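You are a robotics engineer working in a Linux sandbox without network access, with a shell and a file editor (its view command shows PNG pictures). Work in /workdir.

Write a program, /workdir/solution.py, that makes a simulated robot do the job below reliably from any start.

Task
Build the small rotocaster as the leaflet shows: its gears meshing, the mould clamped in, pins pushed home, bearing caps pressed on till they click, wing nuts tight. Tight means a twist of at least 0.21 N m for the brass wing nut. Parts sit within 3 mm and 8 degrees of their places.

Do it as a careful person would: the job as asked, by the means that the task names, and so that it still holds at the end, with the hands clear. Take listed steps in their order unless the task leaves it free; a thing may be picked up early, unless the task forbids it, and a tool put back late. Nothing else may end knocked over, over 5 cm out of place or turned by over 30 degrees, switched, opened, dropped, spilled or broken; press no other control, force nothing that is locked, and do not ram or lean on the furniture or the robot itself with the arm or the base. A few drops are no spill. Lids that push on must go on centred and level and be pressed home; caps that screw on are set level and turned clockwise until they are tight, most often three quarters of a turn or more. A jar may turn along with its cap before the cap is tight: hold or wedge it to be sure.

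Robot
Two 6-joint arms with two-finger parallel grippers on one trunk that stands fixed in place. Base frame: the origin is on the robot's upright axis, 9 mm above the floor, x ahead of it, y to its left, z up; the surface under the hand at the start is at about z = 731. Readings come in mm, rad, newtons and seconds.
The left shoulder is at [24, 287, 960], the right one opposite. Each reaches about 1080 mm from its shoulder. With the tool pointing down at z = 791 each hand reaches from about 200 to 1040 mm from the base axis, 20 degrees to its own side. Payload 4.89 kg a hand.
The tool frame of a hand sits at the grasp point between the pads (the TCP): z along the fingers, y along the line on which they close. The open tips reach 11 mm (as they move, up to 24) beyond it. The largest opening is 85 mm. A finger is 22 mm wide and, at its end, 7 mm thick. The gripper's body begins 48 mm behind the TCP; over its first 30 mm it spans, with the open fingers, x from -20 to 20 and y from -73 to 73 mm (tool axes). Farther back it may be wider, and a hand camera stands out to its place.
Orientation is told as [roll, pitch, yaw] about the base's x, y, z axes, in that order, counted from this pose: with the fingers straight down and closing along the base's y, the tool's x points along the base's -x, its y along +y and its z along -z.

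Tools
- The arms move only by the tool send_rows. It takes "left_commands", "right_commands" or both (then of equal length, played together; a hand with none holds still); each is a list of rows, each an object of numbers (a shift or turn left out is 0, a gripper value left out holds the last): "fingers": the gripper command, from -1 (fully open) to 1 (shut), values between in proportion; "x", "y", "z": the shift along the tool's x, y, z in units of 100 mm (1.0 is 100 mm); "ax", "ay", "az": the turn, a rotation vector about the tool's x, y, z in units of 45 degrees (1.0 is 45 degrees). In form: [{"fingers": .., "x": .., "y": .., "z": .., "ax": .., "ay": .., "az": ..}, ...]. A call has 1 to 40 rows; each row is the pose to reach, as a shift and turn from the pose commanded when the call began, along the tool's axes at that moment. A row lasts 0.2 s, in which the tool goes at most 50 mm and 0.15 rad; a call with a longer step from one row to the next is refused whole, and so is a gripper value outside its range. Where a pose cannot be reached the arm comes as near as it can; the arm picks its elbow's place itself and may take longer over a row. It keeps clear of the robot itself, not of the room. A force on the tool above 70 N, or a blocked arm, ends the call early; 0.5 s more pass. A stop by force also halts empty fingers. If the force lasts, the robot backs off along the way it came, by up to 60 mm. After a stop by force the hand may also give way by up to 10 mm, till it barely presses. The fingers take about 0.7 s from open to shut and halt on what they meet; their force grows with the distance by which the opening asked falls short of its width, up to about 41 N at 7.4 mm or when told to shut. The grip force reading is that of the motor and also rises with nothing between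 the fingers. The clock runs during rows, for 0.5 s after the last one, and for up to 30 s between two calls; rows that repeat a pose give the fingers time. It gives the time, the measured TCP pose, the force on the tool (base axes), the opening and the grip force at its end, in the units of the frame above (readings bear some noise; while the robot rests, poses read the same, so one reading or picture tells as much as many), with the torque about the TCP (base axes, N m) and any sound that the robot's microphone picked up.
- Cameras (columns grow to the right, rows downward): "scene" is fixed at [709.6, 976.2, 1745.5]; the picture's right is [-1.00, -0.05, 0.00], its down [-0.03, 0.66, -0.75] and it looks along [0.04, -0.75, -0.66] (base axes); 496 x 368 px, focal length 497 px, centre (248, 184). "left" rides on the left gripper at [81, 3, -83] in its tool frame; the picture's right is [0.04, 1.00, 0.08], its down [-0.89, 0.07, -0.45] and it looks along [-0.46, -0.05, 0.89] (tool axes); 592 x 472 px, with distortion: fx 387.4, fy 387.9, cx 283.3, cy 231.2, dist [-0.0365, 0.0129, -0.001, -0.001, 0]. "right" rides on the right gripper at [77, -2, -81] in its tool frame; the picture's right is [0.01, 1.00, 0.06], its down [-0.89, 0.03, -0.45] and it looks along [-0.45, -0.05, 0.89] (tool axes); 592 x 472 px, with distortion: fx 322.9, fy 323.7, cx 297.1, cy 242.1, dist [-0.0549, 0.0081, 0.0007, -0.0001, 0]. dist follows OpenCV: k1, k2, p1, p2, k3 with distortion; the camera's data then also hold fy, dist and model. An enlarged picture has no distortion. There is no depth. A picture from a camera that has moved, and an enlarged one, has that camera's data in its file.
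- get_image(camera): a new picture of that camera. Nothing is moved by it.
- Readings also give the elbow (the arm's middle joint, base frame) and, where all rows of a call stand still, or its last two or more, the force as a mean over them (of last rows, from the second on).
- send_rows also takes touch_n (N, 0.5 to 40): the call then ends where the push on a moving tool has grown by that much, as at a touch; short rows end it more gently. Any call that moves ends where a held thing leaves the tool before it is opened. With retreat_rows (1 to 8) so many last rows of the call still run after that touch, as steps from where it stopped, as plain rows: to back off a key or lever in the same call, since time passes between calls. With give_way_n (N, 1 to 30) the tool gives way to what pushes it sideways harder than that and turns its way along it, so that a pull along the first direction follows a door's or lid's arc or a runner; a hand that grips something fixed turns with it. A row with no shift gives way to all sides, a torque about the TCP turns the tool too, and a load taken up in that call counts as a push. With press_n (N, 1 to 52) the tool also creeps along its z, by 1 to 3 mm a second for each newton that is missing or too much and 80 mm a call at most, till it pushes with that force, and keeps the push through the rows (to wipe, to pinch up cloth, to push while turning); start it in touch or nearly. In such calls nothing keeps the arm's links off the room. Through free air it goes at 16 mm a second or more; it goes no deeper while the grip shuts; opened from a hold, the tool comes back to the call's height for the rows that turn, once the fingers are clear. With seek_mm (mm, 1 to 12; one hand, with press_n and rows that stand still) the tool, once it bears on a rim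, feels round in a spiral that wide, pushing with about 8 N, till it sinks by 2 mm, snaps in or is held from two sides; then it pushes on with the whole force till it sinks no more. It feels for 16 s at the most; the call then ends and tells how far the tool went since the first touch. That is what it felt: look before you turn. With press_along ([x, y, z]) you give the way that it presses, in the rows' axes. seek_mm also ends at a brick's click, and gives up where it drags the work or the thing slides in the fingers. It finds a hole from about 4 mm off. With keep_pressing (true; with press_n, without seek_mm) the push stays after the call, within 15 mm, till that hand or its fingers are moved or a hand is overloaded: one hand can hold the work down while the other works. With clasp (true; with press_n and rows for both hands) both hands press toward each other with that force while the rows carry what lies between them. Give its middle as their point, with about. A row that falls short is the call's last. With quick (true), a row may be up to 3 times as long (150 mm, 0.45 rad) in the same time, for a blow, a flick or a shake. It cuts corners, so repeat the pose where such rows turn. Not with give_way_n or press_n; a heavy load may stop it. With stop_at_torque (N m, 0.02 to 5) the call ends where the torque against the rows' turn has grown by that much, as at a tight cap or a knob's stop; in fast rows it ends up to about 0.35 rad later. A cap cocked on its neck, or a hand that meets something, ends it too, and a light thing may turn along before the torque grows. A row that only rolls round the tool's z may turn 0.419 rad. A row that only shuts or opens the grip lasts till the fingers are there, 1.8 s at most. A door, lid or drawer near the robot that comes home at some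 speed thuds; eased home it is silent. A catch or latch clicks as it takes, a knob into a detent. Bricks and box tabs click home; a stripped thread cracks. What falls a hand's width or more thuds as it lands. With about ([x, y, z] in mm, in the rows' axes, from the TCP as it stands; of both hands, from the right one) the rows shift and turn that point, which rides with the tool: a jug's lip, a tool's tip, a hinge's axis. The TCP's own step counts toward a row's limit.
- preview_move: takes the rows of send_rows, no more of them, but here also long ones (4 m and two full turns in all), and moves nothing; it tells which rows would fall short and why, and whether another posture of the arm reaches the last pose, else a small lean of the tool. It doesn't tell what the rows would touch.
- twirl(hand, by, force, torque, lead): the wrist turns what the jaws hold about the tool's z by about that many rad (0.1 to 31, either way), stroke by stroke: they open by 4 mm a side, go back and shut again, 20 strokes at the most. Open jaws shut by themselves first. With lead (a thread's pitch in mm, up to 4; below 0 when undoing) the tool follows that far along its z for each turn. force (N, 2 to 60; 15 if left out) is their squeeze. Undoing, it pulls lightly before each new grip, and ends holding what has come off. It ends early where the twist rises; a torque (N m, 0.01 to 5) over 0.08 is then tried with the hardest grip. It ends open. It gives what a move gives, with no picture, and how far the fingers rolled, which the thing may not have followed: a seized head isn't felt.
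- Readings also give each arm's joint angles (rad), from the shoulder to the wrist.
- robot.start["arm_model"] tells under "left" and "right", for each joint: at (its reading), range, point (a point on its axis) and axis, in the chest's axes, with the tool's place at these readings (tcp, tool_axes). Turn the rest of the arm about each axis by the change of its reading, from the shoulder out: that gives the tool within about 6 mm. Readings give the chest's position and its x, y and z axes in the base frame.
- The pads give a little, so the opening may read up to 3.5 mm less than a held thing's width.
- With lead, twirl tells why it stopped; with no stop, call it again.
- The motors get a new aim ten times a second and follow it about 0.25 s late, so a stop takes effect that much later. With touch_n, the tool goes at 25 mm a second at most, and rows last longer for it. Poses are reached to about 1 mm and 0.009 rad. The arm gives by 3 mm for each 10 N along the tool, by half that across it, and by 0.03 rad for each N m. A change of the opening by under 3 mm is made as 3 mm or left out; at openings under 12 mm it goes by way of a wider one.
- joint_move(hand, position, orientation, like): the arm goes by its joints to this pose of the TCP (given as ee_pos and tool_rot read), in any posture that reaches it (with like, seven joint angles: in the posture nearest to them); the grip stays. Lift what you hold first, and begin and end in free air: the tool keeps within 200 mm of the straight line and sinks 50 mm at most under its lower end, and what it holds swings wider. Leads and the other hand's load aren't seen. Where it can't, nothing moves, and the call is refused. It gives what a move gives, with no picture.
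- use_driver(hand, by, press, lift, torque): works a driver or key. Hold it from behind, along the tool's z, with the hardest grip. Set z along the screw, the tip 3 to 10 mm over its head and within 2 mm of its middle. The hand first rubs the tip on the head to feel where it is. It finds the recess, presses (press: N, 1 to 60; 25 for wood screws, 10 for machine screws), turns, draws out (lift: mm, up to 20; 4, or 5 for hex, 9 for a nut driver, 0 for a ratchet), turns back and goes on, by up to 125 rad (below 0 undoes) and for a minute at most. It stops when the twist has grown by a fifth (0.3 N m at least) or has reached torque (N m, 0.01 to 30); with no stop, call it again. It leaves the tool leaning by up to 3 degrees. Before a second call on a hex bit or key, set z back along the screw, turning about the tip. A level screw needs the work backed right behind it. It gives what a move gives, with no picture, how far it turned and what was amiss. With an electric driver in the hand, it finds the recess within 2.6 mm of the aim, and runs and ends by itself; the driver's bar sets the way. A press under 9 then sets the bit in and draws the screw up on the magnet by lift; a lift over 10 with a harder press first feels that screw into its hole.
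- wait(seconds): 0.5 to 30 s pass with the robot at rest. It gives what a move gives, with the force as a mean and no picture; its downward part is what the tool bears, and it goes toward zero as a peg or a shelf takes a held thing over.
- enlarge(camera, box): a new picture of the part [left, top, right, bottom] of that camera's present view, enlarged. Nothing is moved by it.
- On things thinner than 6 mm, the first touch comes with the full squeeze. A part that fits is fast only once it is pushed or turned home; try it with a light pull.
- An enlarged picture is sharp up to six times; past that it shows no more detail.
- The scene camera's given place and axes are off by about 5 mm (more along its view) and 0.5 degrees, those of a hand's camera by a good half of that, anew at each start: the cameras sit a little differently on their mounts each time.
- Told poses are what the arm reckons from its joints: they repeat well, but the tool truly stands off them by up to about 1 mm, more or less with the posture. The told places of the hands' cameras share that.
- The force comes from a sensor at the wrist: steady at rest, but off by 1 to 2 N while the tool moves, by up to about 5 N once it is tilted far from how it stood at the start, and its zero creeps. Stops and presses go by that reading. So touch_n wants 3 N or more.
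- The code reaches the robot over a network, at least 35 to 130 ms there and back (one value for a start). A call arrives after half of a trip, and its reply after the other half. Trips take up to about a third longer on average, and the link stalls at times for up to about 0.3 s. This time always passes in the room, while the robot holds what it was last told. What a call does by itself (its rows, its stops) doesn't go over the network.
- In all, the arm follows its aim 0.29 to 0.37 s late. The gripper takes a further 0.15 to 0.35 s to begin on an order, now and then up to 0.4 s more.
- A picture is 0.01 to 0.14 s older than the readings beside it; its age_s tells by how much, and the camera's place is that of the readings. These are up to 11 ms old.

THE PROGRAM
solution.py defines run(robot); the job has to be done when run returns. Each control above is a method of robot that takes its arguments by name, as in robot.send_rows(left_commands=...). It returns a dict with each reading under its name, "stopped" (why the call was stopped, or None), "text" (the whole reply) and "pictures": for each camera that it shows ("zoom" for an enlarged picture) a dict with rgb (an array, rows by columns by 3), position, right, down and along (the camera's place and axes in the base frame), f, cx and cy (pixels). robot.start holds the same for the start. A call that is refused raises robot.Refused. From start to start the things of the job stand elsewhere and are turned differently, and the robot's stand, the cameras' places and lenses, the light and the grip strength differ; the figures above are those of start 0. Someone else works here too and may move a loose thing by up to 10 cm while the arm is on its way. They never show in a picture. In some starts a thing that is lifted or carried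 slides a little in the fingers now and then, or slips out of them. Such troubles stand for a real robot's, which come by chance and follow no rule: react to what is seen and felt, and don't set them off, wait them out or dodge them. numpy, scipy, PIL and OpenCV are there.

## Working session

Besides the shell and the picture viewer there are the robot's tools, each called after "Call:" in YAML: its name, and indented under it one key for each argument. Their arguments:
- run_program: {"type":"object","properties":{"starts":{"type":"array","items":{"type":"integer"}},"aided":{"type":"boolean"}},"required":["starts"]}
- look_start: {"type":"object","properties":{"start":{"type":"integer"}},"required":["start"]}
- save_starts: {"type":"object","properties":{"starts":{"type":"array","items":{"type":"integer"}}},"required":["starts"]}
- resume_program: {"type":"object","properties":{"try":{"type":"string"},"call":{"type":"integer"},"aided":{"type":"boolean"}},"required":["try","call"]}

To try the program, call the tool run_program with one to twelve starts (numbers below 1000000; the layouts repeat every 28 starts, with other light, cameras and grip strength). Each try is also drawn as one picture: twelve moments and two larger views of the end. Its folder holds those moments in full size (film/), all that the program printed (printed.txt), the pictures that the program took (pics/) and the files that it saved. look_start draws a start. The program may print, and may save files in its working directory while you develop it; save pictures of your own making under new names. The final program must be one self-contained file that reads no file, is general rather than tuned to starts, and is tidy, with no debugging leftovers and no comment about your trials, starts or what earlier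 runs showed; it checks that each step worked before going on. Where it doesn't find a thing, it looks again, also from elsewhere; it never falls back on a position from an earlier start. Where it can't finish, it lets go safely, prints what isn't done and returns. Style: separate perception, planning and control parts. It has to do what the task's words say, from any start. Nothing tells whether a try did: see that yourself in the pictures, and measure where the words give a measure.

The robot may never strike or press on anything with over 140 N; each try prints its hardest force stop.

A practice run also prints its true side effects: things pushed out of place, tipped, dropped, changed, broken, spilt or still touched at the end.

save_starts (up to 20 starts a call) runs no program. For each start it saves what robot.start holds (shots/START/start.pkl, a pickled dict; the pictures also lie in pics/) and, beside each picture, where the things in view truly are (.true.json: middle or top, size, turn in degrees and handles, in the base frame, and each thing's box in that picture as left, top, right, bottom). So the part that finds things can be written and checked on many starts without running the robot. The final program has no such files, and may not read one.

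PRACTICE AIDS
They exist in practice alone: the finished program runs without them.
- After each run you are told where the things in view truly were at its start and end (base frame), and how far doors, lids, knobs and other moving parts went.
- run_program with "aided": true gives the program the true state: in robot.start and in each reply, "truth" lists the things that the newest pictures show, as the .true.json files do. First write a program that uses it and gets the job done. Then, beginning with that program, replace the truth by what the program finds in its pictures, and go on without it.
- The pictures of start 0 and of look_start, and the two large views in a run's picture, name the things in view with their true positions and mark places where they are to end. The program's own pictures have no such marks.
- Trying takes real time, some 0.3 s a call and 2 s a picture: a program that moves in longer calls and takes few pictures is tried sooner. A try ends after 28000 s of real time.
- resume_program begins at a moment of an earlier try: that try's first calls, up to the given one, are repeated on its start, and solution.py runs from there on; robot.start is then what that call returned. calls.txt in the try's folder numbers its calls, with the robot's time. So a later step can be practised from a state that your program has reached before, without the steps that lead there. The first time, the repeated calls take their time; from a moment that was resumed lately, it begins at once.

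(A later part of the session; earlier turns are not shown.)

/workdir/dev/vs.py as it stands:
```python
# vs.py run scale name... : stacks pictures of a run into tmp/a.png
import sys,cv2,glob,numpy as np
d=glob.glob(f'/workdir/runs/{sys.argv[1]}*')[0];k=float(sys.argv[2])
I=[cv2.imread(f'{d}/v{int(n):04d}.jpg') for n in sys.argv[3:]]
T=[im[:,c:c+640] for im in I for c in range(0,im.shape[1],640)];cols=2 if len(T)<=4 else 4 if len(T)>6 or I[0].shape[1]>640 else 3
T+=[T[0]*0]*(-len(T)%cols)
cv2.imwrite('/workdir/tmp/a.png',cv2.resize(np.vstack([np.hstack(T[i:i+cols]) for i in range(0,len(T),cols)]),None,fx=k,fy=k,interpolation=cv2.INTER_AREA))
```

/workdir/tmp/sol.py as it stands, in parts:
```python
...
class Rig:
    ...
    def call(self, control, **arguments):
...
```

Call:
run_program:
  starts: [34,35,36,38,43,56]

```text
start 34: the program ran to its end; ended at 1538 s after 823 calls; force stops 0; side effects: none; picture: runs/023_start34/film.png
truly, at the start (base frame, mm): caster base middle [871.0, 27.0, 764.0], turned -92.0 degrees; caster upright middle [1003.0, -195.0, 801.0], turned -97.0 degrees; locking pin middle [714.0, 478.0, 745.0], turned 83.0 degrees; loading rest middle [860.0, -310.0, 792.0], turned 4.0 degrees; caster upright middle [890.0, -200.0, 801.0], turned 12.0 degrees; locking pin middle [695.0, 161.0, 745.0], turned 95.0 degrees; loading rest middle [1021.0, -357.0, 792.0], turned 18.0 degrees; outer frame middle [742.0, 319.0, 753.0], turned 2.0 degrees; inner frame middle [705.0, -276.0, 773.0], turned -75.0 degrees; trial mould middle [750.0, -425.0, 759.0], turned 122.0 degrees; clamp bar middle [640.0, -118.0, 742.0], turned 51.0 degrees; caster crank middle [914.0, 486.0, 747.0], turned 61.0 degrees; long bearing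 cap middle [621.0, 40.0, 744.0], turned 38.0 degrees; long bearing cap middle [629.0, 167.0, 744.0], turned -7.0 degrees; short bearing cap middle [694.0, -39.0, 744.0], turned 21.0 degrees; short bearing cap middle [611.0, 451.0, 744.0], turned -81.0 degrees
truly, at the end (base frame, mm): caster base middle [704.0, 24.0, 764.0], turned -81.0 degrees; caster upright middle [727.0, -124.0, 822.0], turned -81.0 degrees; locking pin middle [677.0, 187.0, 777.0], turned -172.0 degrees; loading rest middle [696.0, 76.0, 801.0], turned 99.0 degrees; caster upright middle [680.0, 172.0, 822.0], turned -81.0 degrees; locking pin middle [730.0, -140.0, 777.0], turned 16.0 degrees; loading rest middle [712.0, -27.0, 801.0], turned -81.0 degrees; outer frame middle [690.0, 33.0, 875.0], turned 99.0 degrees; inner frame middle [691.0, 23.0, 894.0], turned 98.0 degrees; trial mould middle [703.0, 30.0, 888.0], turned 98.0 degrees; clamp bar middle [703.0, 24.0, 918.0], turned 98.0 degrees; caster crank middle [914.0, 486.0, 747.0], turned 61.0 degrees; long bearing cap middle [727.0, -124.0, 885.0], turned -81.0 degrees; long bearing cap middle [680.0, 172.0, 885.0], turned -81.0 degrees; short bearing cap middle [630.0, 14.0, 891.0], turned -81.0 degrees; short bearing cap middle [777.0, 36.0, 891.0], turned -81.0 degrees
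Stopped: there is no way to get the wing nut to its seat.
Not done: fit the wing nut, tighten a wing nut, tighten a wing nut, fit the crank, check the machine.
calls 823 t 1538 real 1865 setbacks 14

start 35: the program ran to its end; ended at 2161 s after 1233 calls; force stops 0; side effects: none; picture: runs/023_start35/film.png
truly, at the start (base frame, mm): caster base middle [896.0, -66.0, 764.0], turned 94.0 degrees; caster upright middle [626.0, -239.0, 800.0], turned -114.0 degrees; locking pin middle [748.0, 63.0, 746.0], turned -101.0 degrees; loading rest middle [973.0, -387.0, 791.0], turned 21.0 degrees; caster upright middle [961.0, -270.0, 800.0], turned 124.0 degrees; locking pin middle [757.0, -196.0, 746.0], turned -100.0 degrees; loading rest middle [851.0, -372.0, 791.0], turned 13.0 degrees; outer frame middle [840.0, 240.0, 754.0], turned 10.0 degrees; inner frame middle [703.0, -357.0, 772.0], turned 11.0 degrees; trial mould middle [647.0, -578.0, 760.0], turned 102.0 degrees; clamp bar middle [665.0, -145.0, 743.0], turned -44.0 degrees; caster crank middle [839.0, 377.0, 748.0], turned 67.0 degrees; long bearing cap middle [658.0, 275.0, 745.0], turned -4.0 degrees; long bearing cap middle [648.0, 18.0, 745.0], turned -10.0 degrees; short bearing cap middle [709.0, -30.0, 745.0], turned -101.0 degrees; short bearing cap middle [711.0, -227.0, 745.0], turned 73.0 degrees
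truly, at the end (base frame, mm): caster base middle [721.0, -64.0, 764.0], turned 84.0 degrees; caster upright middle [736.0, 81.0, 819.0], turned -96.0 degrees; locking pin middle [737.0, 96.0, 776.0], turned 167.0 degrees; loading rest middle [715.0, -113.0, 800.0], turned 84.0 degrees; caster upright middle [705.0, -208.0, 820.0], turned 84.0 degrees; locking pin middle [705.0, -223.0, 776.0], turned 168.0 degrees; loading rest middle [727.0, -14.0, 800.0], turned 84.0 degrees; outer frame middle [709.0, -55.0, 871.0], turned 84.0 degrees; inner frame middle [707.0, -65.0, 890.0], turned 84.0 degrees; trial mould middle [721.0, -62.0, 883.0], turned 84.0 degrees; clamp bar middle [719.0, -66.0, 912.0], turned -97.0 degrees; caster crank middle [768.0, 114.0, 863.0], turned 174.0 degrees; long bearing cap middle [736.0, 81.0, 881.0], turned -96.0 degrees; long bearing cap middle [705.0, -209.0, 881.0], turned -96.0 degrees; short bearing cap middle [648.0, -58.0, 886.0], turned 84.0 degrees; short bearing cap middle [791.0, -73.0, 887.0], turned -96.0 degrees
The rotocaster is built.
calls 1233 t 2161 real 2680 setbacks 8

start 36: the program ran to its end; ended at 341 s after 143 calls; force stops 0; side effects: none; picture: runs/023_start36/film.png
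truly, at the start (base frame, mm): caster base middle [882.0, -81.0, 774.0], turned -93.0 degrees; caster upright middle [885.0, -306.0, 810.0], turned 30.0 degrees; locking pin middle [660.0, 85.0, 756.0], turned -64.0 degrees; loading rest middle [798.0, -391.0, 801.0], turned -13.0 degrees; caster upright middle [1081.0, -391.0, 810.0], turned -145.0 degrees; locking pin middle [734.0, -8.0, 756.0], turned -8.0 degrees; loading rest middle [866.0, -432.0, 801.0], turned -16.0 degrees; outer frame middle [825.0, 227.0, 764.0], turned -4.0 degrees; inner frame middle [680.0, -350.0, 782.0], turned 116.0 degrees; trial mould middle [651.0, -542.0, 770.0], turned 142.0 degrees; clamp bar middle [651.0, -191.0, 753.0], turned 0.0 degrees; caster crank middle [992.0, 395.0, 758.0], turned 15.0 degrees; long bearing cap middle [705.0, 61.0, 755.0], turned 10.0 degrees; long bearing cap middle [647.0, -28.0, 755.0], turned 158.0 degrees; short bearing cap middle [699.0, -139.0, 755.0], turned -8.0 degrees; brass wing nut middle [807.0, 464.0, 754.0], turned -106.0 degrees
truly, at the end (base frame, mm): caster base middle [756.0, -51.0, 774.0], turned -84.0 degrees; caster upright middle [885.0, -306.0, 810.0], turned 30.0 degrees; locking pin middle [659.0, 374.0, 756.0], turned 60.0 degrees; loading rest middle [798.0, -391.0, 801.0], turned -13.0 degrees; caster upright middle [1081.0, -391.0, 810.0], turned -145.0 degrees; locking pin middle [734.0, 374.0, 756.0], turned 0.0 degrees; loading rest middle [866.0, -432.0, 801.0], turned -16.0 degrees; outer frame middle [825.0, 227.0, 764.0], turned -4.0 degrees; inner frame middle [680.0, -350.0, 782.0], turned 116.0 degrees; trial mould middle [651.0, -542.0, 770.0], turned 142.0 degrees; clamp bar middle [734.0, -500.0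, 753.0], turned -120.0 degrees; caster crank middle [992.0, 395.0, 758.0], turned 15.0 degrees; long bearing cap middle [834.0, 374.0, 755.0], turned 0.0 degrees; long bearing cap middle [961.0, -325.0, 755.0], turned 30.0 degrees; short bearing cap middle [1010.0, -275.0, 755.0], turned -150.0 degrees; brass wing nut middle [807.0, 464.0, 754.0], turned -106.0 degrees
Stopped: there is no way to get the upright to its seat.
Not done: fit the upright, fit the upright, fit the pin, fit the pin, fit the rest, fit the rest, fit the outer frame, fit the long cap, fit the long cap, fit the inner frame, fit the short cap, fit the short cap, fit the mould, fit the clamp bar, fit the wing nut, fit the wing nut, tighten a wing nut, tighten a wing nut, fit the crank, check the machine.
calls 143 t 341 real 459 setbacks 11

start 38: the program ran to its end; ended at 702 s after 349 calls; force stops 0; side effects: none; picture: runs/023_start38/film.png
truly, at the start (base frame, mm): caster base middle [894.0, 28.0, 757.0], turned -83.0 degrees; caster upright middle [971.0, -257.0, 791.0], turned 179.0 degrees; locking pin middle [708.0, -153.0, 740.0], turned 145.0 degrees; loading rest middle [863.0, -384.0, 783.0], turned 10.0 degrees; caster upright middle [675.0, -436.0, 791.0], turned 127.0 degrees; locking pin middle [646.0, 28.0, 740.0], turned -89.0 degrees; loading rest middle [904.0, -310.0, 783.0], turned 37.0 degrees; outer frame middle [746.0, 287.0, 747.0], turned 11.0 degrees; inner frame middle [750.0, -311.0, 765.0], turned -3.0 degrees; trial mould middle [900.0, -568.0, 753.0], turned 23.0 degrees; clamp bar middle [641.0, -111.0, 737.0], turned 15.0 degrees; caster crank middle [679.0, 465.0, 742.0], turned 58.0 degrees; long bearing cap middle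 [704.0, 77.0, 739.0], turned 78.0 degrees; long bearing cap middle [733.0, -31.0, 739.0], turned 23.0 degrees; short bearing cap middle [609.0, 56.0, 739.0], turned -125.0 degrees; short bearing cap middle [626.0, 397.0, 739.0], turned -97.0 degrees
truly, at the end (base frame, mm): caster base middle [707.0, -19.0, 757.0], turned -82.0 degrees; caster upright middle [726.0, -157.0, 811.0], turned -82.0 degrees; locking pin middle [685.0, 132.0, 769.0], turned 17.0 degrees; loading rest middle [863.0, -384.0, 783.0], turned 10.0 degrees; caster upright middle [687.0, 118.0, 811.0], turned -82.0 degrees; locking pin middle [911.0, -199.0, 740.0], turned -150.0 degrees; loading rest middle [904.0, -310.0, 783.0], turned 37.0 degrees; outer frame middle [835.0, 350.0, 747.0], turned 60.0 degrees; inner frame middle [750.0, -311.0, 765.0], turned -3.0 degrees; trial mould middle [900.0, -568.0, 753.0], turned 23.0 degrees; clamp bar middle [761.0, -449.0, 737.0], turned -60.0 degrees; caster crank middle [679.0, 465.0, 742.0], turned 58.0 degrees; long bearing cap middle [760.0, 425.0, 739.0], turned 180.0 degrees; long bearing cap middle [960.0, 250.0, 739.0], turned 90.0 degrees; short bearing cap middle [584.0, 450.0, 739.0], turned -90.0 degrees; short bearing cap middle [626.0, 397.0, 739.0], turned -97.0 degrees
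Stopped: the pin wasn't seen in its seat.
Not done: fit the pin, fit the pin, fit the rest, fit the rest, fit the outer frame, fit the long cap, fit the long cap, fit the inner frame, fit the short cap, fit the short cap, fit the mould, fit the clamp bar, fit the wing nut, fit the wing nut, tighten a wing nut, tighten a wing nut, fit the crank, check the machine.
calls 349 t 702 real 719 setbacks 11

start 43: the program ran to its end; ended at 728 s after 345 calls; force stops 0; side effects: none; picture: runs/023_start43/film.png
truly, at the start (base frame, mm): caster base middle [838.0, 25.0, 770.0], turned -86.0 degrees; caster upright middle [893.0, -174.0, 807.0], turned -91.0 degrees; locking pin middle [616.0, 165.0, 751.0], turned -116.0 degrees; loading rest middle [816.0, -318.0, 798.0], turned -1.0 degrees; caster upright middle [941.0, -306.0, 807.0], turned -17.0 degrees; locking pin middle [629.0, 53.0, 751.0], turned -96.0 degrees; loading rest middle [870.0, -303.0, 798.0], turned 9.0 degrees; outer frame middle [792.0, 316.0, 759.0], turned 1.0 degrees; inner frame middle [669.0, -312.0, 779.0], turned -18.0 degrees; trial mould middle [734.0, -461.0, 766.0], turned -69.0 degrees; clamp bar middle [608.0, -60.0, 748.0], turned -11.0 degrees; caster crank middle [932.0, 506.0, 753.0], turned 44.0 degrees; long bearing cap middle [669.0, -53.0, 750.0], turned -16.0 degrees; long bearing cap middle [675.0, 37.0, 750.0], turned 10.0 degrees; short bearing cap middle [659.0, 163.0, 750.0], turned 45.0 degrees; short bearing cap middle [694.0, -103.0, 750.0], turned 33.0 degrees
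truly, at the end (base frame, mm): caster base middle [706.0, 10.0, 770.0], turned -83.0 degrees; caster upright middle [723.0, -138.0, 827.0], turned -83.0 degrees; locking pin middle [610.0, 449.0, 751.0], turned -90.0 degrees; loading rest middle [911.0, -448.0, 798.0], turned 150.0 degrees; caster upright middle [690.0, 159.0, 827.0], turned 97.0 degrees; locking pin middle [687.0, 174.0, 783.0], turned -1.0 degrees; loading rest middle [870.0, -303.0, 798.0], turned 9.0 degrees; outer frame middle [792.0, 316.0, 759.0], turned 1.0 degrees; inner frame middle [669.0, -312.0, 779.0], turned -18.0 degrees; trial mould middle [734.0, -461.0, 766.0], turned -69.0 degrees; clamp bar middle [610.0, -499.0, 748.0], turned 180.0 degrees; caster crank middle [932.0, 506.0, 753.0], turned 44.0 degrees; long bearing cap middle [660.0, -474.0, 750.0], turned 1.0 degrees; long bearing cap middle [1010.0, 275.0, 750.0], turned 0.0 degrees; short bearing cap middle [760.0, 500.0, 750.0], turned -180.0 degrees; short bearing cap middle [834.0, -450.0, 750.0], turned 150.0 degrees
Stopped: the pin isn't home.
Not done: fit the pin, fit the pin, fit the rest, fit the rest, fit the outer frame, fit the long cap, fit the long cap, fit the inner frame, fit the short cap, fit the short cap, fit the mould, fit the clamp bar, fit the wing nut, fit the wing nut, tighten a wing nut, tighten a wing nut, fit the crank, check the machine.
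calls 345 t 728 real 793 setbacks 11

start 56: the program ran to its end; ended at 947 s after 422 calls; force stops 0; side effects: none; picture: runs/023_start56/film.png
truly, at the start (base frame, mm): caster base middle [904.0, -141.0, 758.0], turned -102.0 degrees; caster upright middle [856.0, -664.0, 793.0], turned -59.0 degrees; locking pin middle [710.0, 40.0, 740.0], turned -112.0 degrees; loading rest middle [806.0, -427.0, 784.0], turned 5.0 degrees; caster upright middle [935.0, -368.0, 793.0], turned 138.0 degrees; locking pin middle [637.0, -156.0, 740.0], turned -70.0 degrees; loading rest middle [1027.0, -512.0, 784.0], turned -4.0 degrees; outer frame middle [867.0, 176.0, 748.0], turned 1.0 degrees; inner frame middle [700.0, -432.0, 766.0], turned -9.0 degrees; trial mould middle [648.0, -578.0, 754.0], turned 105.0 degrees; clamp bar middle [619.0, -332.0, 737.0], turned 163.0 degrees; caster crank middle [985.0, 341.0, 742.0], turned -7.0 degrees; long bearing cap middle [706.0, 318.0, 739.0], turned -10.0 degrees; long bearing cap middle [734.0, -79.0, 739.0], turned -6.0 degrees; short bearing cap middle [758.0, -15.0, 739.0], turned 102.0 degrees; short bearing cap middle [726.0, -198.0, 739.0], turned -154.0 degrees
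truly, at the end (base frame, mm): caster base middle [1093.0, 168.0, 771.0], turned -31.0 degrees; caster upright middle [978.0, 250.0, 825.0], turned -31.0 degrees; locking pin middle [861.0, 300.0, 740.0], turned 180.0 degrees; loading rest middle [861.0, -525.0, 784.0], turned 60.0 degrees; caster upright middle [1219.0, 102.0, 825.0], turned 149.0 degrees; locking pin middle [961.0, 251.0, 784.0], turned -68.0 degrees; loading rest middle [735.0, -625.0, 784.0], turned 0.0 degrees; outer frame middle [858.0, 152.0, 748.0], turned 149.0 degrees; inner frame middle [826.0, -649.0, 766.0], turned -180.0 degrees; trial mould middle [648.0, -578.0, 754.0], turned 105.0 degrees; clamp bar middle [615.0, -331.0, 737.0], turned 170.0 degrees; caster crank middle [985.0, 341.0, 742.0], turned -7.0 degrees; long bearing cap middle [706.0, 318.0, 739.0], turned -10.0 degrees; long bearing cap middle [859.0, -450.0, 739.0], turned 0.0 degrees; short bearing cap middle [835.0, 349.0, 739.0], turned -30.0 degrees; short bearing cap middle [934.0, -449.0, 739.0], turned -120.0 degrees
Stopped: the pin isn't where it was.
Not done: fit the pin, fit the pin, fit the rest, fit the rest, fit the outer frame, fit the long cap, fit the long cap, fit the inner frame, fit the short cap, fit the short cap, fit the mould, fit the clamp bar, fit the wing nut, fit the wing nut, tighten a wing nut, tighten a wing nut, fit the crank, check the machine.
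calls 422 t 947 real 927 setbacks 13
```

```bash
cd /workdir; cat > dev/lg.sh <<'E'
#!/bin/bash
# lg.sh run [from] [to]: the log without the routine lines
awk -v a=${2:-0} -v b=${3:-99999} '{n=substr($1,2)+0; if(n>=a&&n<=b) print}' /workdir/runs/$1/log.txt | cut -c1-${W:-170}
E
chmod +x dev/lg.sh; dev/lg.sh 023_start56 | grep -v "review\|== built" | tail -n +28 | head -90
```

```text
[125] machine 0 0.95 219 [ 0.72 -0.9   0.01 -0.   -0.    0.  ]
[128] grip base right -0.07 -0.72 0.0 10.0
[132] machine 0 0.66 239 [ 3.12  1.08  0.01 -0.   -0.    0.  ]
[134] confirm outer frame 0.86
[137] grip outer frame left -0.11 1.06 0.5 0.26
[144] confirm outer frame 0.85
[146] confirm rest 0.88
[149] grip rest right -0.06 1.45 0.0 0.26
[156] confirm rest 0.88
[158] confirm rest 0.67
[161] grip rest right -0.06 8.03 6.75 30.0
[168] confirm rest 0.83
[170] confirm upright 0.84
[173] grip upright right -0.13 -0.51 0.0 0.26
[174] no route right 18.0 1.58 [754.39  -7.38 908.54]
[179] measure 86 u87 b86
[179] line up [ 1.04  0.19 10.7 ] [-0.31 -0.52  0.03]
[185] measure 90 u88 b89
[185] line up [-0.29  0.35  0.12] [-0.04 -0.17 -0.27]
[191] measure 88 u89 b88
[191] line up [-0.19  0.43  0.56] [-0.13  0.22 -0.26]
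[194] measure 90 u89 b89
[194] line up [-0.19  0.48 -0.7 ] [-0.12  0.2  -0.28]
[199] in [0.06 0.14 0.27]
[204] measure 88 u81 b87
[204] seated upright True [ 0.24 -0.33 -0.07] [-0.07 -0.01 -0.24]
[206] confirm upright 0.84
[209] grip upright right -0.13 0.27 0.0 10.0
[214] measure 91 u83 b93
[214] line up [-0.16  0.56 14.85] [-0.11  0.69  0.65]
[217] measure 94 u86 b94
[217] line up [-0.3  -0.05  0.23] [0.02 0.04 0.14]
[218] in [0.79 0.03 0.35]
[223] measure 92 u85 b92
[223] seated upright True [-0.08 -0.08  0.05] [0.38 0.07 0.2 ]
[223] no route left 18.0 -35.82 [ 648.18 -185.98  812.15]
[226] confirm pin 0.89
[229] grip pin left -0.06 1.28 0.83 10.0
[234] measure 75 p82 b88 u55
[234] line up [ 0.21 15.15  0.3 ] [-0.36 -0.24 -0.07]
[238] measure 77 p84 b89 u81
[238] line up [0.14 0.02 0.1 ] [-0.03  0.1  -0.1 ]
[241] in [ 0.35 -0.81 -0.62]
[245] pushed [  1.9 -12.6  -0.9] False
[249] no route right 17.33 18.0 [628.23  80.79 864.95]
[252] measure 52 p86 b86 u60
[252] seated pin True [ 0.28 -0.24 -1.15] [11.37  1.34  1.88]
[252] SETBACK the pin isn't home
[259] grip pin left -0.06 2.19 1.83 15.73
[263] pushed [  1.38 -12.66  -1.58] False
[270] measure 83 p89 b88 u80
[270] seated pin True [ 0.5  -0.06 -1.11] [14.75  3.36  0.67]
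[270] SETBACK the pin isn't home
[277] grip pin left -0.06 0.66 1.17 19.6
[281] pushed [  1.42 -13.67  -1.72] False
[288] measure 67 p75 b88 u88
[288] seated pin True [ 0.25  0.2  -1.61] [13.04  3.13  0.07]
[288] SETBACK the pin isn't home
[290] confirm inner frame 0.79
[293] grip inner frame right -0.16 0.86 1.5 0.26
[300] confirm inner frame 0.27
[300] SETBACK the inner frame isn't where it was
[307] machine 0 0.81 686 [ 1.17  4.16  0.   -0.   -0.    0.  ]
[307] spot inner frame 0.73 2.24 [ 826.53 -648.67  766.08]
[313] stray inner frame 0.73 2.39 [ 826.38 -648.81   34.93] [-0. -0.  1.] True
[320] grip pin left -0.06 3.14 2.25 44.27
[323] pushed [  2.   -13.41  -2.72] False
[331] measure 78 p78 b89 u72
[331] seated pin True [ 0.2  -0.43 -1.93] [13.91  2.08  0.62]
[331] SETBACK the pin isn't home
[339] grip pin left -0.06 1.51 1.5 18.0
[343] pushed [  1.7  -12.65  -1.32] False
[347] no route right 17.49 18.0 [650.34  96.45 870.56]
[350] measure 79 p76 b80 u90
[350] seated pin True [ 0.39 -0.52 -1.8 ] [14.94  2.2   1.26]
[350] SETBACK the pin isn't home
[357] grip pin left -0.06 1.16 1.5 18.79
[361] pushed [  1.47 -12.23   0.05] False
[365] no route right 17.51 18.0 [654.31  42.16 903.06]
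[368] measure 81 p80 b90 u84
[368] seated pin True [ 0.13  0.37 -1.56] [15.33  2.27  0.23]
[368] SETBACK the pin isn't home
[375] grip pin left -0.06 -0.98 1.17 26.4
[378] pushed [  1.15 -11.98  -0.58] False
[385] measure 82 p76 b93 u82
[385] seated pin True [ 0.12  0.52 -1.64] [12.16  2.96  0.28]
[385] SETBACK the pin isn't home
[392] grip pin left -0.06 1.9 1.17 25.51
[396] pushed [  1.5  -12.73  -0.04] False
[403] measure 72 p83 b85 u51
```

```bash
cd /workdir; dev/lg.sh 023_start56 403 | grep -v "review" | head -40; dev/lg.sh 023_start43 | grep "seated\|SETB" | tail -n +3 | head -8;  dev/lg.sh 023_start38 | grep "seated\|SETB" | head -30; grep -h "seated pin" runs/023_start3[45]/log.txt; tail -n 22 runs/023_start56/calls.txt | cut -c1-150
```

```text
[403] measure 72 p83 b85 u51
[403] seated pin True [ 0.45 -0.38 -2.75] [12.22  0.41  1.13]
[403] SETBACK the pin isn't home
[403] == built 2 t 903 real 878
[405] confirm pin 0.75
[408] grip pin left 0.64 -2.34 1.5 15.6
[413] measure 11 p36 b16 u12
[415] machine 52 0.45 490 [-6.13 77.45  0.01  0.   -0.   -0.02]
[415] SETBACK the pin and its seat weren't seen well
[415] == built 2 t 921 real 905
[420] confirm pin 0.02
[420] SETBACK the pin isn't where it was
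[214] seated pin True [-0.23  0.62  0.15] [-10.75   1.79   3.31]
[214] SETBACK the pin isn't home
[215] SETBACK the machine can't be held from behind
[216] SETBACK the machine can't be held from behind
[217] SETBACK the machine can't be held from behind
[235] seated pin True [ 0.93  0.74 -1.48] [-15.57   2.19   1.47]
[235] SETBACK the pin isn't home
[252] seated pin True [ 0.48  0.6  -1.17] [-13.86   2.43   0.97]
[160] seated upright True [0.36 0.28 0.25] [ 0.2  -0.07 -0.12]
[190] seated upright True [ 0.62 -0.1  -0.43] [-0.06 -0.33 -0.41]
[233] seated pin True [ 0.49 -0.74 -1.69] [11.11  2.2  -0.66]
[233] SETBACK the pin isn't home
[251] seated pin True [ 0.68 -0.94 -1.81] [11.13  2.08  2.5 ]
[251] SETBACK the pin isn't home
[269] seated pin True [ 0.36  0.45 -1.73] [11.36  3.38 -1.79]
[269] SETBACK the pin isn't home
[270] SETBACK the machine can't be held from behind
[271] SETBACK the machine can't be held from behind
[272] SETBACK the machine can't be held from behind
[273] SETBACK the machine can't be held from behind
[292] seated pin True [ 0.37 -0.56 -1.9 ] [11.53  2.23 -0.97]
[292] SETBACK the pin isn't home
[310] seated pin True [ 0.6  -0.9  -1.05] [10.82  3.41  2.22]
[310] SETBACK the pin isn't home
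[328] seated pin True [ 0.28 -0.19 -1.61] [12.79  1.95  1.68]
[328] SETBACK the pin isn't home
[347] SETBACK the pin wasn't seen in its seat
[302] seated pin True [ 0.78 -0.04 -0.85] [0.14 3.04 1.4 ]
[367] seated pin True [ 1.38  0.69 -1.12] [ 2.26  3.44 -2.54]
[198] seated pin True [ 0.92  1.42 -1.23] [-9.61  2.01 -0.06]
[230] seated pin True [ 0.36  0.48 -0.92] [-4.79  1.97  3.98]
[288] seated pin True [ 1.8   0.28 -1.91] [-2.13  5.2   3.22]
[308] seated pin True [ 0.53  0.79 -1.31] [-5.73  1.72  1.4 ]
[605] seated pin True [ 0.51  1.   -1.49] [-11.36   3.07   1.77]
[622] seated pin True [-0.21  1.46 -1.31] [-4.44  1.62  2.08]
401 903.3 s send_rows
402 903.4 s enlarge
403 903.6 s enlarge
404 907.7 s send_rows
405 907.8 s enlarge
406 909.0 s send_rows
407 911.3 s send_rows
408 913.1 s send_rows
409 914.8 s send_rows
410 918.7 s send_rows
411 921.3 s send_rows
412 921.4 s enlarge
413 921.8 s enlarge
414 924.0 s enlarge
415 924.1 s enlarge
416 932.6 s send_rows
417 933.8 s send_rows
418 936.2 s send_rows
419 937.9 s send_rows
420 938.0 s enlarge
421 942.2 s send_rows
422 946.7 s send_rows
```

View /workdir/runs/023_start56/film.png

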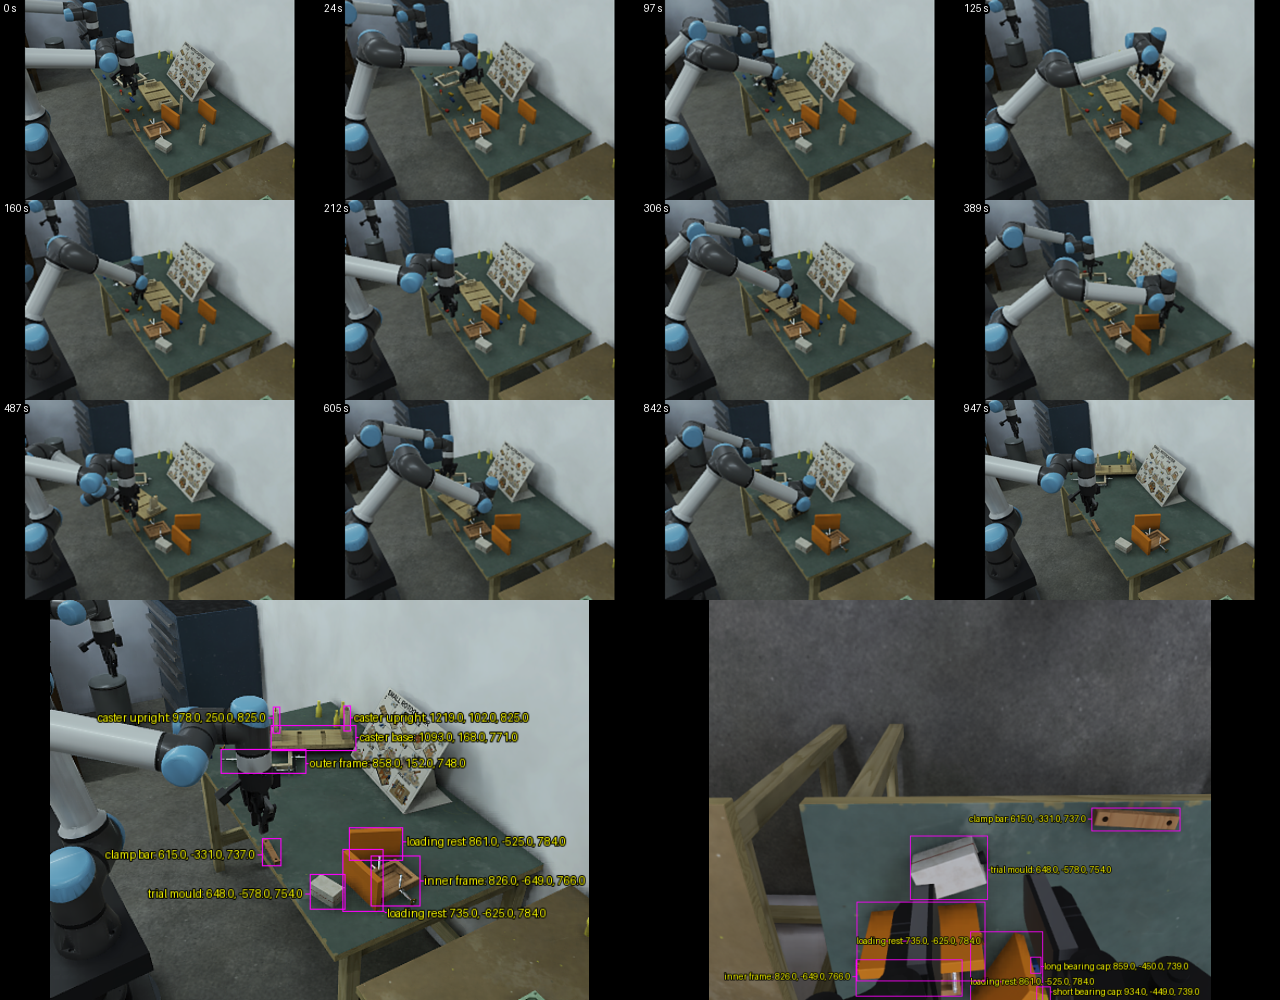

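```bash
cd /workdir; dev/lg.sh 023_start43 214 220; echo; dev/lg.sh 023_start34 | grep -B4 -A1 "SETB" | grep -v "== built" | uniq | tail -n 52 | head -42; echo; dev/lg.sh 023_start36 | grep "site\|machine"
```

```text
[214] measure 54 p86 b70 u77
[214] seated pin True [-0.23  0.62  0.15] [-10.75   1.79   3.31]
[214] SETBACK the pin isn't home
[214] == built 2 t 438 real 557
[215] no route right 18.0 11.98 [ 726.   -197.17  801.64]
[215] SETBACK the machine can't be held from behind
[215] == built 2 t 446 real 562
[216] no route right 18.0 11.98 [ 726.   -197.17  801.64]
[216] SETBACK the machine can't be held from behind
[216] == built 2 t 449 real 564
[217] no route right 18.0 11.98 [ 726.   -197.17  801.64]
[217] SETBACK the machine can't be held from behind
[217] == built 2 t 452 real 567

[93] confirm short cap 0.96
[95] confirm wing nut 0.48
[98] grip wing nut right -10.68 2.99 2.25 20.0
[100] SETBACK the fingers didn't close properly on the wing nut
--
[133] spot wing nut 0.73 1.6 [ 730.78 -128.88  742.76]
[139] stray wing nut 0.44 1.62 [ 731.15 -128.42    7.73] [0.01 0.02 1.  ] True
[141] confirm wing nut 0.47
[144] grip wing nut right -10.68 2.98 2.25 19.44
[146] SETBACK the fingers didn't close properly on the wing nut
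--
[152] spot wing nut 0.71 1.57 [ 730.62 -129.49  742.01]
[158] stray wing nut 0.44 1.58 [ 731.09 -129.09    7.91] [ 0.   -0.02  1.  ] True
[160] confirm wing nut 0.48
[163] grip wing nut right -10.68 2.01 2.25 20.27
[165] SETBACK the fingers didn't close properly on the wing nut
--
[815] twists [0.05 0.04 0.04 0.04 0.05 0.05 0.06 0.04 0.05 0.03 0.05 0.06 0.07 0.03 0.04 0.04]
[821] measure 68 w98 o82 i90 s94 m49 c93
[821] seated wing nut True [ 0.76 -0.41  1.01] [-0.23  0.06  0.  ]
[821] SETBACK there is no way to get the wing nut to its seat

[33] site [720. -50.] 90.0 0.51 19.13
[33] site [760. -75.] 110.0 2.69 27.72
[33] site [ 780. -100.] 70.0 2.68 2005.36
[33] site [ 720. -100.] 85.0 0.31 30.57
[108] machine 0 0.97 236 [ 0.48  0.09  0.    0.   -0.    0.  ]
[115] machine 0 0.94 241 [ 2.01 -0.04  0.01  0.   -0.    0.  ]
[122] machine 0 0.91 1401 [-1.05 -0.52  0.02  0.   -0.   -0.  ]
[125] machine 0 0.92 243 [ 0.94  0.27  0.01  0.   -0.    0.  ]
[132] machine 82 0.39 260 [ 3.38 -0.87  0.    0.   -0.    0.02]
[139] machine 96 0.36 1420 [4.58 1.19 0.   0.   0.   0.  ]
[142] machine 71 0.41 268 [6.64 0.48 0.   0.   0.   0.02]
```

```bash
cd /workdir; dev/lg.sh 023_start35 | grep "SETB\|dropped\|spot\|stray\|twists\|seated [wc]\|thud\|seek" | cut -c1-130; cat runs/023*/log.txt | grep review | awk '$(NF-1)>0.5 && $(NF-2)<0.45' | cut -c1-60 | paste - - -; cat runs/023*/log.txt | grep -c review
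```

```text
[198] SETBACK the pin isn't home
[251] SETBACK the machine can't be held from behind
[288] SETBACK the pin isn't home
[538] stopped in row 12 (left hand): the held thing left the tool; the commanded pose is now the  thud
[538] SETBACK the short cap has slipped out of the fingers
[538] dropped short cap [704.75 158.08 219.38]
[545] spot short cap 0.66 1.43 [732.57 235.13 744.34]
[551] stray short cap 0.66 1.4 [733.02 235.36   8.17] [0.01 1.   0.  ] True
[569] SETBACK the upright isn't home
[605] SETBACK the pin isn't home
[655] SETBACK the short cap isn't home
[739] seated clamp bar True [ 0.37 -0.03  0.04] [ 0.15  0.42 -0.14]
[789] twists [0.   0.   0.03 0.05 0.02 0.   0.02]
[803] seated wing nut True [-0.25 -0.06  0.95] [ 0.15  0.33 -0.  ]
[859] seated wing nut True [ 0.14 -0.14  0.99] [-0.23 -0.17 -0.  ]
[900] twists [0.05 0.07 0.06 0.05 0.06 0.05 0.05 0.05 0.08 0.07 0.07 0.06 0.08 0.06 0.05 0.06 0.07 0.07 0.09 0.09 0.09 0.07 0.08 0
[926] twists [0.11 0.12 0.12 0.12 0.15 0.1  0.13 0.13 0.16 0.15 0.16 0.15 0.16 0.17 0.17 0.18 0.19 0.19 0.22 0.22 0.21 0.24 0.24 0
[944] twists [0.07 0.06 0.04 0.03 0.07 0.12 0.17 0.22 0.26 0.3  0.27 0.31 0.33 0.31 0.33 0.3  0.36]
[949] seated wing nut True [ 0.04 -0.23 -0.29] [0.77 0.62 0.  ]
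[983] twists [0.08 0.05 0.05 0.06 0.06 0.07 0.04 0.06 0.07 0.08 0.07 0.05 0.08 0.08 0.07 0.06 0.08 0.08 0.07 0.09 0.06 0.06 0.07 0
[1009] twists [0.11 0.06 0.09 0.08 0.07 0.1  0.11 0.1  0.09 0.08 0.08 0.09 0.09 0.07 0.08 0.07 0.07 0.08 0.06 0.09 0.09 0.09 0.09 
[1035] twists [0.09 0.1  0.09 0.09 0.08 0.12 0.11 0.11 0.08 0.08 0.08 0.15 0.12 0.09 0.09 0.1  0.09 0.07 0.13 0.08 0.09 0.08 0.09 
[1064] twists [0.12 0.1  0.1  0.08 0.14 0.1  0.1  0.1  0.16 0.12 0.17 0.1  0.1  0.13 0.14 0.15 0.14 0.16 0.15 0.15 0.17 0.14 0.14 
[1090] twists [0.1  0.15 0.13 0.16 0.14 0.16 0.15 0.18 0.16 0.15 0.15 0.17 0.15 0.16 0.2  0.18 0.17 0.17 0.16 0.18 0.17 0.17 0.15 
[1116] twists [0.1  0.15 0.16 0.15 0.19 0.14 0.17 0.2  0.19 0.22 0.18 0.21 0.19 0.21 0.19 0.21 0.23 0.18 0.22 0.22 0.22 0.2  0.2  
[1142] twists [0.09 0.1  0.15 0.24 0.19 0.23 0.27 0.27 0.26 0.22 0.25 0.23 0.22 0.26 0.24 0.3  0.3  0.32 0.26 0.29 0.26 0.29 0.23 
[1154] twists [0.08 0.06 0.05 0.04 0.09 0.15 0.19 0.27 0.26 0.31 0.34]
[1159] seated wing nut True [ 0.24 -0.16  0.16] [-0.41  0.36  0.  ]
[1204] seated crank True [-1.12  1.88  1.36] [ 6.55 -0.32  0.12]
[1204] SETBACK the crank isn't home
[1223] seated crank True [-0.87  1.07  0.56] [5.92 0.78 0.35]
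[1232] review crank 0.43 1.81 2.6		
193
```

```bash
cd /workdir; W=110 dev/lg.sh 023_start35 545 660 | grep -v "== built\|line up\|no route\|confirm" | grep -v "review.* 0\.[0-9]*$" | head -40; echo; dev/lg.sh 023_start36 108 135 | grep -v "review\|== built"; grep site runs/023_start34/log.txt; python3 - <<'E'
import cv2,numpy as np
I=[cv2.imread('runs/023_start35/v1204.jpg'),np.hstack([cv2.imread('runs/023_start34/v0095.jpg'),cv2.imread('runs/023_start56/v0300.jpg')])]
cv2.imwrite('tmp/a.png',cv2.resize(np.vstack(I),None,fx=.8,fy=.8,interpolation=cv2.INTER_AREA))
E
```

```text
[545] machine 0 0.75 2897 [-0.48  0.38  0.07  0.    0.   -0.  ]
[545] review rest 0.63 0.31 2.22
[545] review rest 0.72 0.06 10.76
[545] review upright 0.8 0.73 1.16
[545] review inner frame 0.86 1.05 1.1
[545] review outer frame 0.72 0.84 1.23
[545] review short cap 0.66 0.16 3.26
[545] review pin 0.8 1.01 3.03
[545] spot short cap 0.66 1.43 [732.57 235.13 744.34]
[551] stray short cap 0.66 1.4 [733.02 235.36   8.17] [0.01 1.   0.  ] True
[556] grip upright right 0.04 0.1 0.0 0.43
[561] pushed [  2.88   1.25 -26.84] False
[569] measure 81 u86 b78 o92 l94
[569] seated upright True [ 0.44 -0.74  1.54] [ 0.24 -0.29 -0.23]
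[569] SETBACK the upright isn't home
[575] grip upright left 0.04 -0.56 0.0 0.26
[579] pushed [  3.79  -0.84 -25.63] False
[587] measure 86 u85 b86 o90 l95
[587] seated upright True [ 0.16 -0.05  0.9 ] [ 0.27 -0.11  0.35]
[594] grip pin left 0.18 2.79 1.17 36.69
[598] pushed [  0.29 -12.9    0.15] False
[605] measure 74 p84 b90 o90 u77
[605] seated pin True [ 0.51  1.   -1.49] [-11.36   3.07   1.77]
[605] SETBACK the pin isn't home
[612] grip pin left 0.18 2.69 1.17 34.69
[615] pushed [ -0.42 -12.63   0.66] False
[622] measure 55 p74 b59 o83 u72
[622] seated pin True [-0.21  1.46 -1.31] [-4.44  1.62  2.08]
[628] grip short cap right -0.15 5.1 2.25 39.73
[633] measure 76 s95 o88 i93
[638] measure 62 s94 o85 i86
[639] in [-0.17  0.03 -0.12]
[646] pushed [  0.4  -0.8 -56. ] False
[655] measure 77 s93 o87 i85 s74
[655] seated short cap False [-0.09 -0.15 -0.14] [-1.94 -0.07  0.18]
[655] SETBACK the short cap isn't home

[108] machine 0 0.97 236 [ 0.48  0.09  0.    0.   -0.    0.  ]
[111] grip base left 0.08 0.13 0.0 10.0
[115] machine 0 0.94 241 [ 2.01 -0.04  0.01  0.   -0.    0.  ]
[122] machine 0 0.91 1401 [-1.05 -0.52  0.02  0.   -0.   -0.  ]
[122] SETBACK the base met something on its way
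[125] machine 0 0.92 243 [ 0.94  0.27  0.01  0.   -0.    0.  ]
[128] grip base left 0.08 0.13 0.0 9.97
[132] machine 82 0.39 260 [ 3.38 -0.87  0.    0.   -0.    0.02]
[33] site [700.  25.] 100.0 0.65 25.37
[33] site [760.   0.] 70.0 3.46 34.23
[33] site [720. -50.] 95.0 0.64 31.81
```

View /workdir/tmp/a.png

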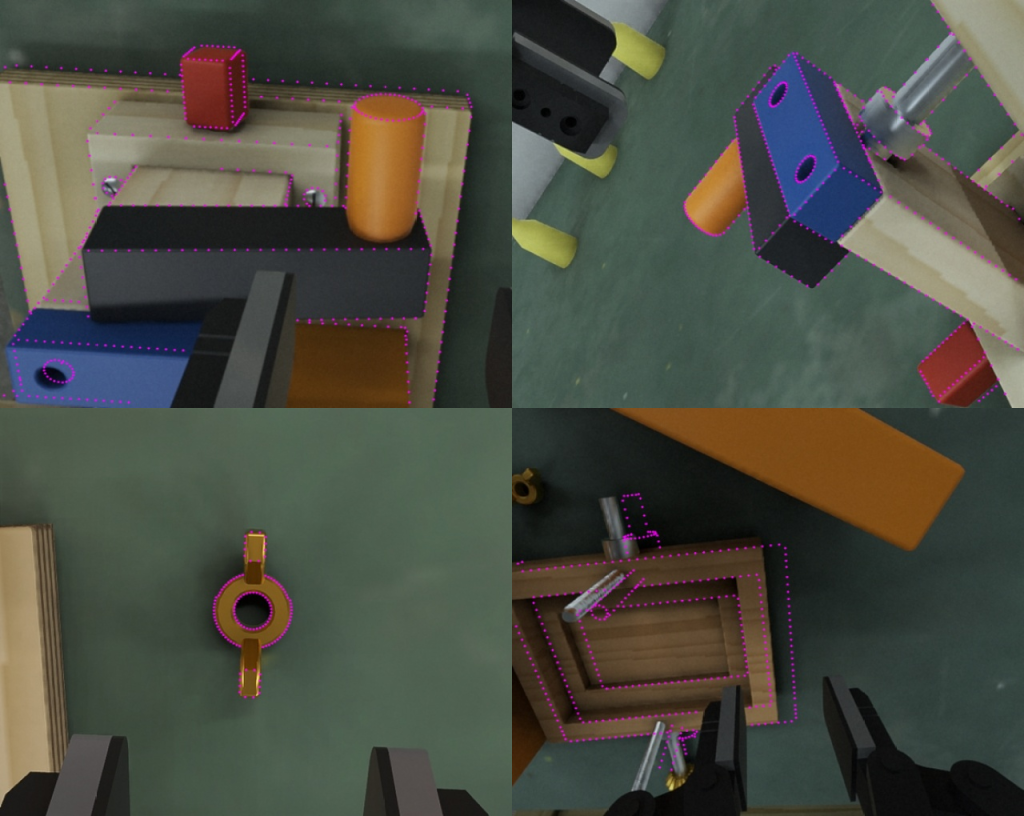

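```bash
cd /workdir; W=130 dev/lg.sh 023_start35 656 680 | head -8; grep -h -B1 "pushed.*True" runs/023_start3[45]/log.txt | grep pushed | paste - - -; grep -n "^11[2-4] \|^129 \|^13[01] " runs/023_start36/calls.txt; python3 dev/vs.py 023_start36 0.6 108 115 125 132
```

```text
[661] grip short cap left -0.15 0.52 0.5 2.04
[668] pushed [  3.28  -2.47 -56.49] False
[677] measure 69 s95 o81 i95
[677] seated short cap True [-0.44 -0.3  -0.5 ] [-1.26  0.13  0.27]
[677] == built 12 t 1241 real 1317
[679] confirm mould 0.76
[474] pushed [  1.6   0.6 -18.1] True	[498] pushed [  1.1  -0.7 -14.8] True	[555] pushed [  3.1  -1.3 -15.7] True
[583] pushed [  3.1   1.6 -16.8] True	[426] pushed [  3.7  -0.7 -26.1] True	[457] pushed [  2.3  -2.  -23.1] True
[523] pushed [  3.3   0.6 -14.8] True		
112:112 233.1 s send_rows
113:113 235.0 s send_rows
114:114 236.6 s send_rows
129:129 274.1 s send_rows
130:130 275.7 s send_rows
131:131 277.2 s send_rows[ WARN:0@0.009] global loadsave.cpp:275 findDecoder imread_('/workdir/runs/023_start36/v0108.jpg'): can't open/read file: check file path/integrity
[ WARN:0@0.009] global loadsave.cpp:275 findDecoder imread_('/workdir/runs/023_start36/v0115.jpg'): can't open/read file: check file path/integrity
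[ WARN:0@0.009] global loadsave.cpp:275 findDecoder imread_('/workdir/runs/023_start36/v0125.jpg'): can't open/read file: check file path/integrity
[ WARN:0@0.009] global loadsave.cpp:275 findDecoder imread_('/workdir/runs/023_start36/v0132.jpg'): can't open/read file: check file path/integrity
Traceback (most recent call last):
  File "/workdir/dev/vs.py", line 5, in <module>
    T=[im[:,c:c+640] for im in I for c in range(0,im.shape[1],640)];cols=2 if len(T)<=4 else 4 if len(T)>6 or I[0].shape[1]>640 else 3
                                                  ^^^^^^^^
AttributeError: 'NoneType' object has no attribute 'shape'
```

View /workdir/tmp/a.png

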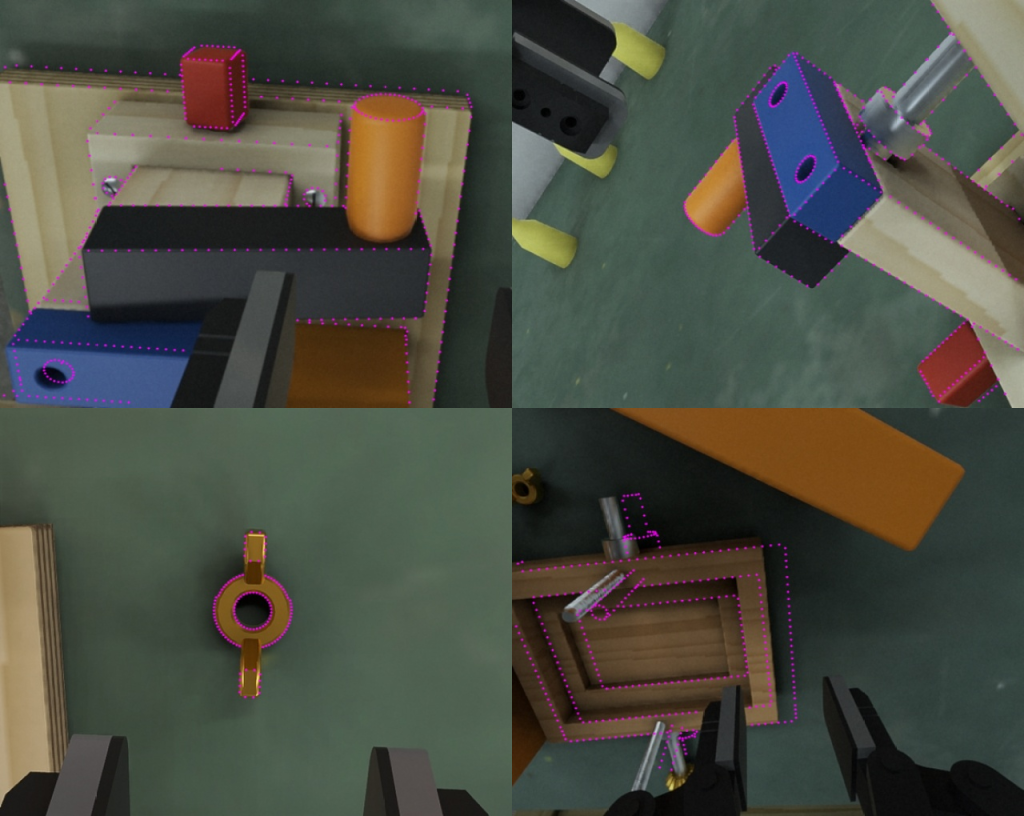

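```bash
cd /workdir/dev; cat > pc.py <<'E'
# pc.py run scale cols call... : the pictures of these calls, into tmp/a.png
import sys,cv2,glob,numpy as np
def pics(run):
    d=glob.glob(f'/workdir/runs/{run}')[0];C=[int(l.split()[0]) for l in open(d+'/calls.txt') if 'enlarge' in l];F=sorted(glob.glob(d+'/pics/*_zoom.png'),key=lambda f:int(f.split('/')[-1].split('_')[0]))
    return dict(zip(C[::-1],F[::-1]))
if __name__=='__main__':
    P=pics(sys.argv[1]);k=float(sys.argv[2]);cols=int(sys.argv[3]);T=[cv2.resize(cv2.imread(P[min(P,key=lambda c:abs(c-int(n)))]),(int(640*k),int(510*k)),interpolation=cv2.INTER_AREA) for n in sys.argv[4:]]
    T+=[T[0]*0]*(-len(T)%cols);cv2.imwrite('/workdir/tmp/a.png',np.vstack([np.hstack(T[i:i+cols]) for i in range(0,len(T),cols)]))
E
grep "seated short" ../runs/023_start35/log.txt | head -1; python3 pc.py 023_start35 0.55 4 547 549 551 625 528 529 654 655
```

```text
[530] seated short cap True [ 0.66 -0.32  0.16] [-1.04  0.26 -0.34]
```

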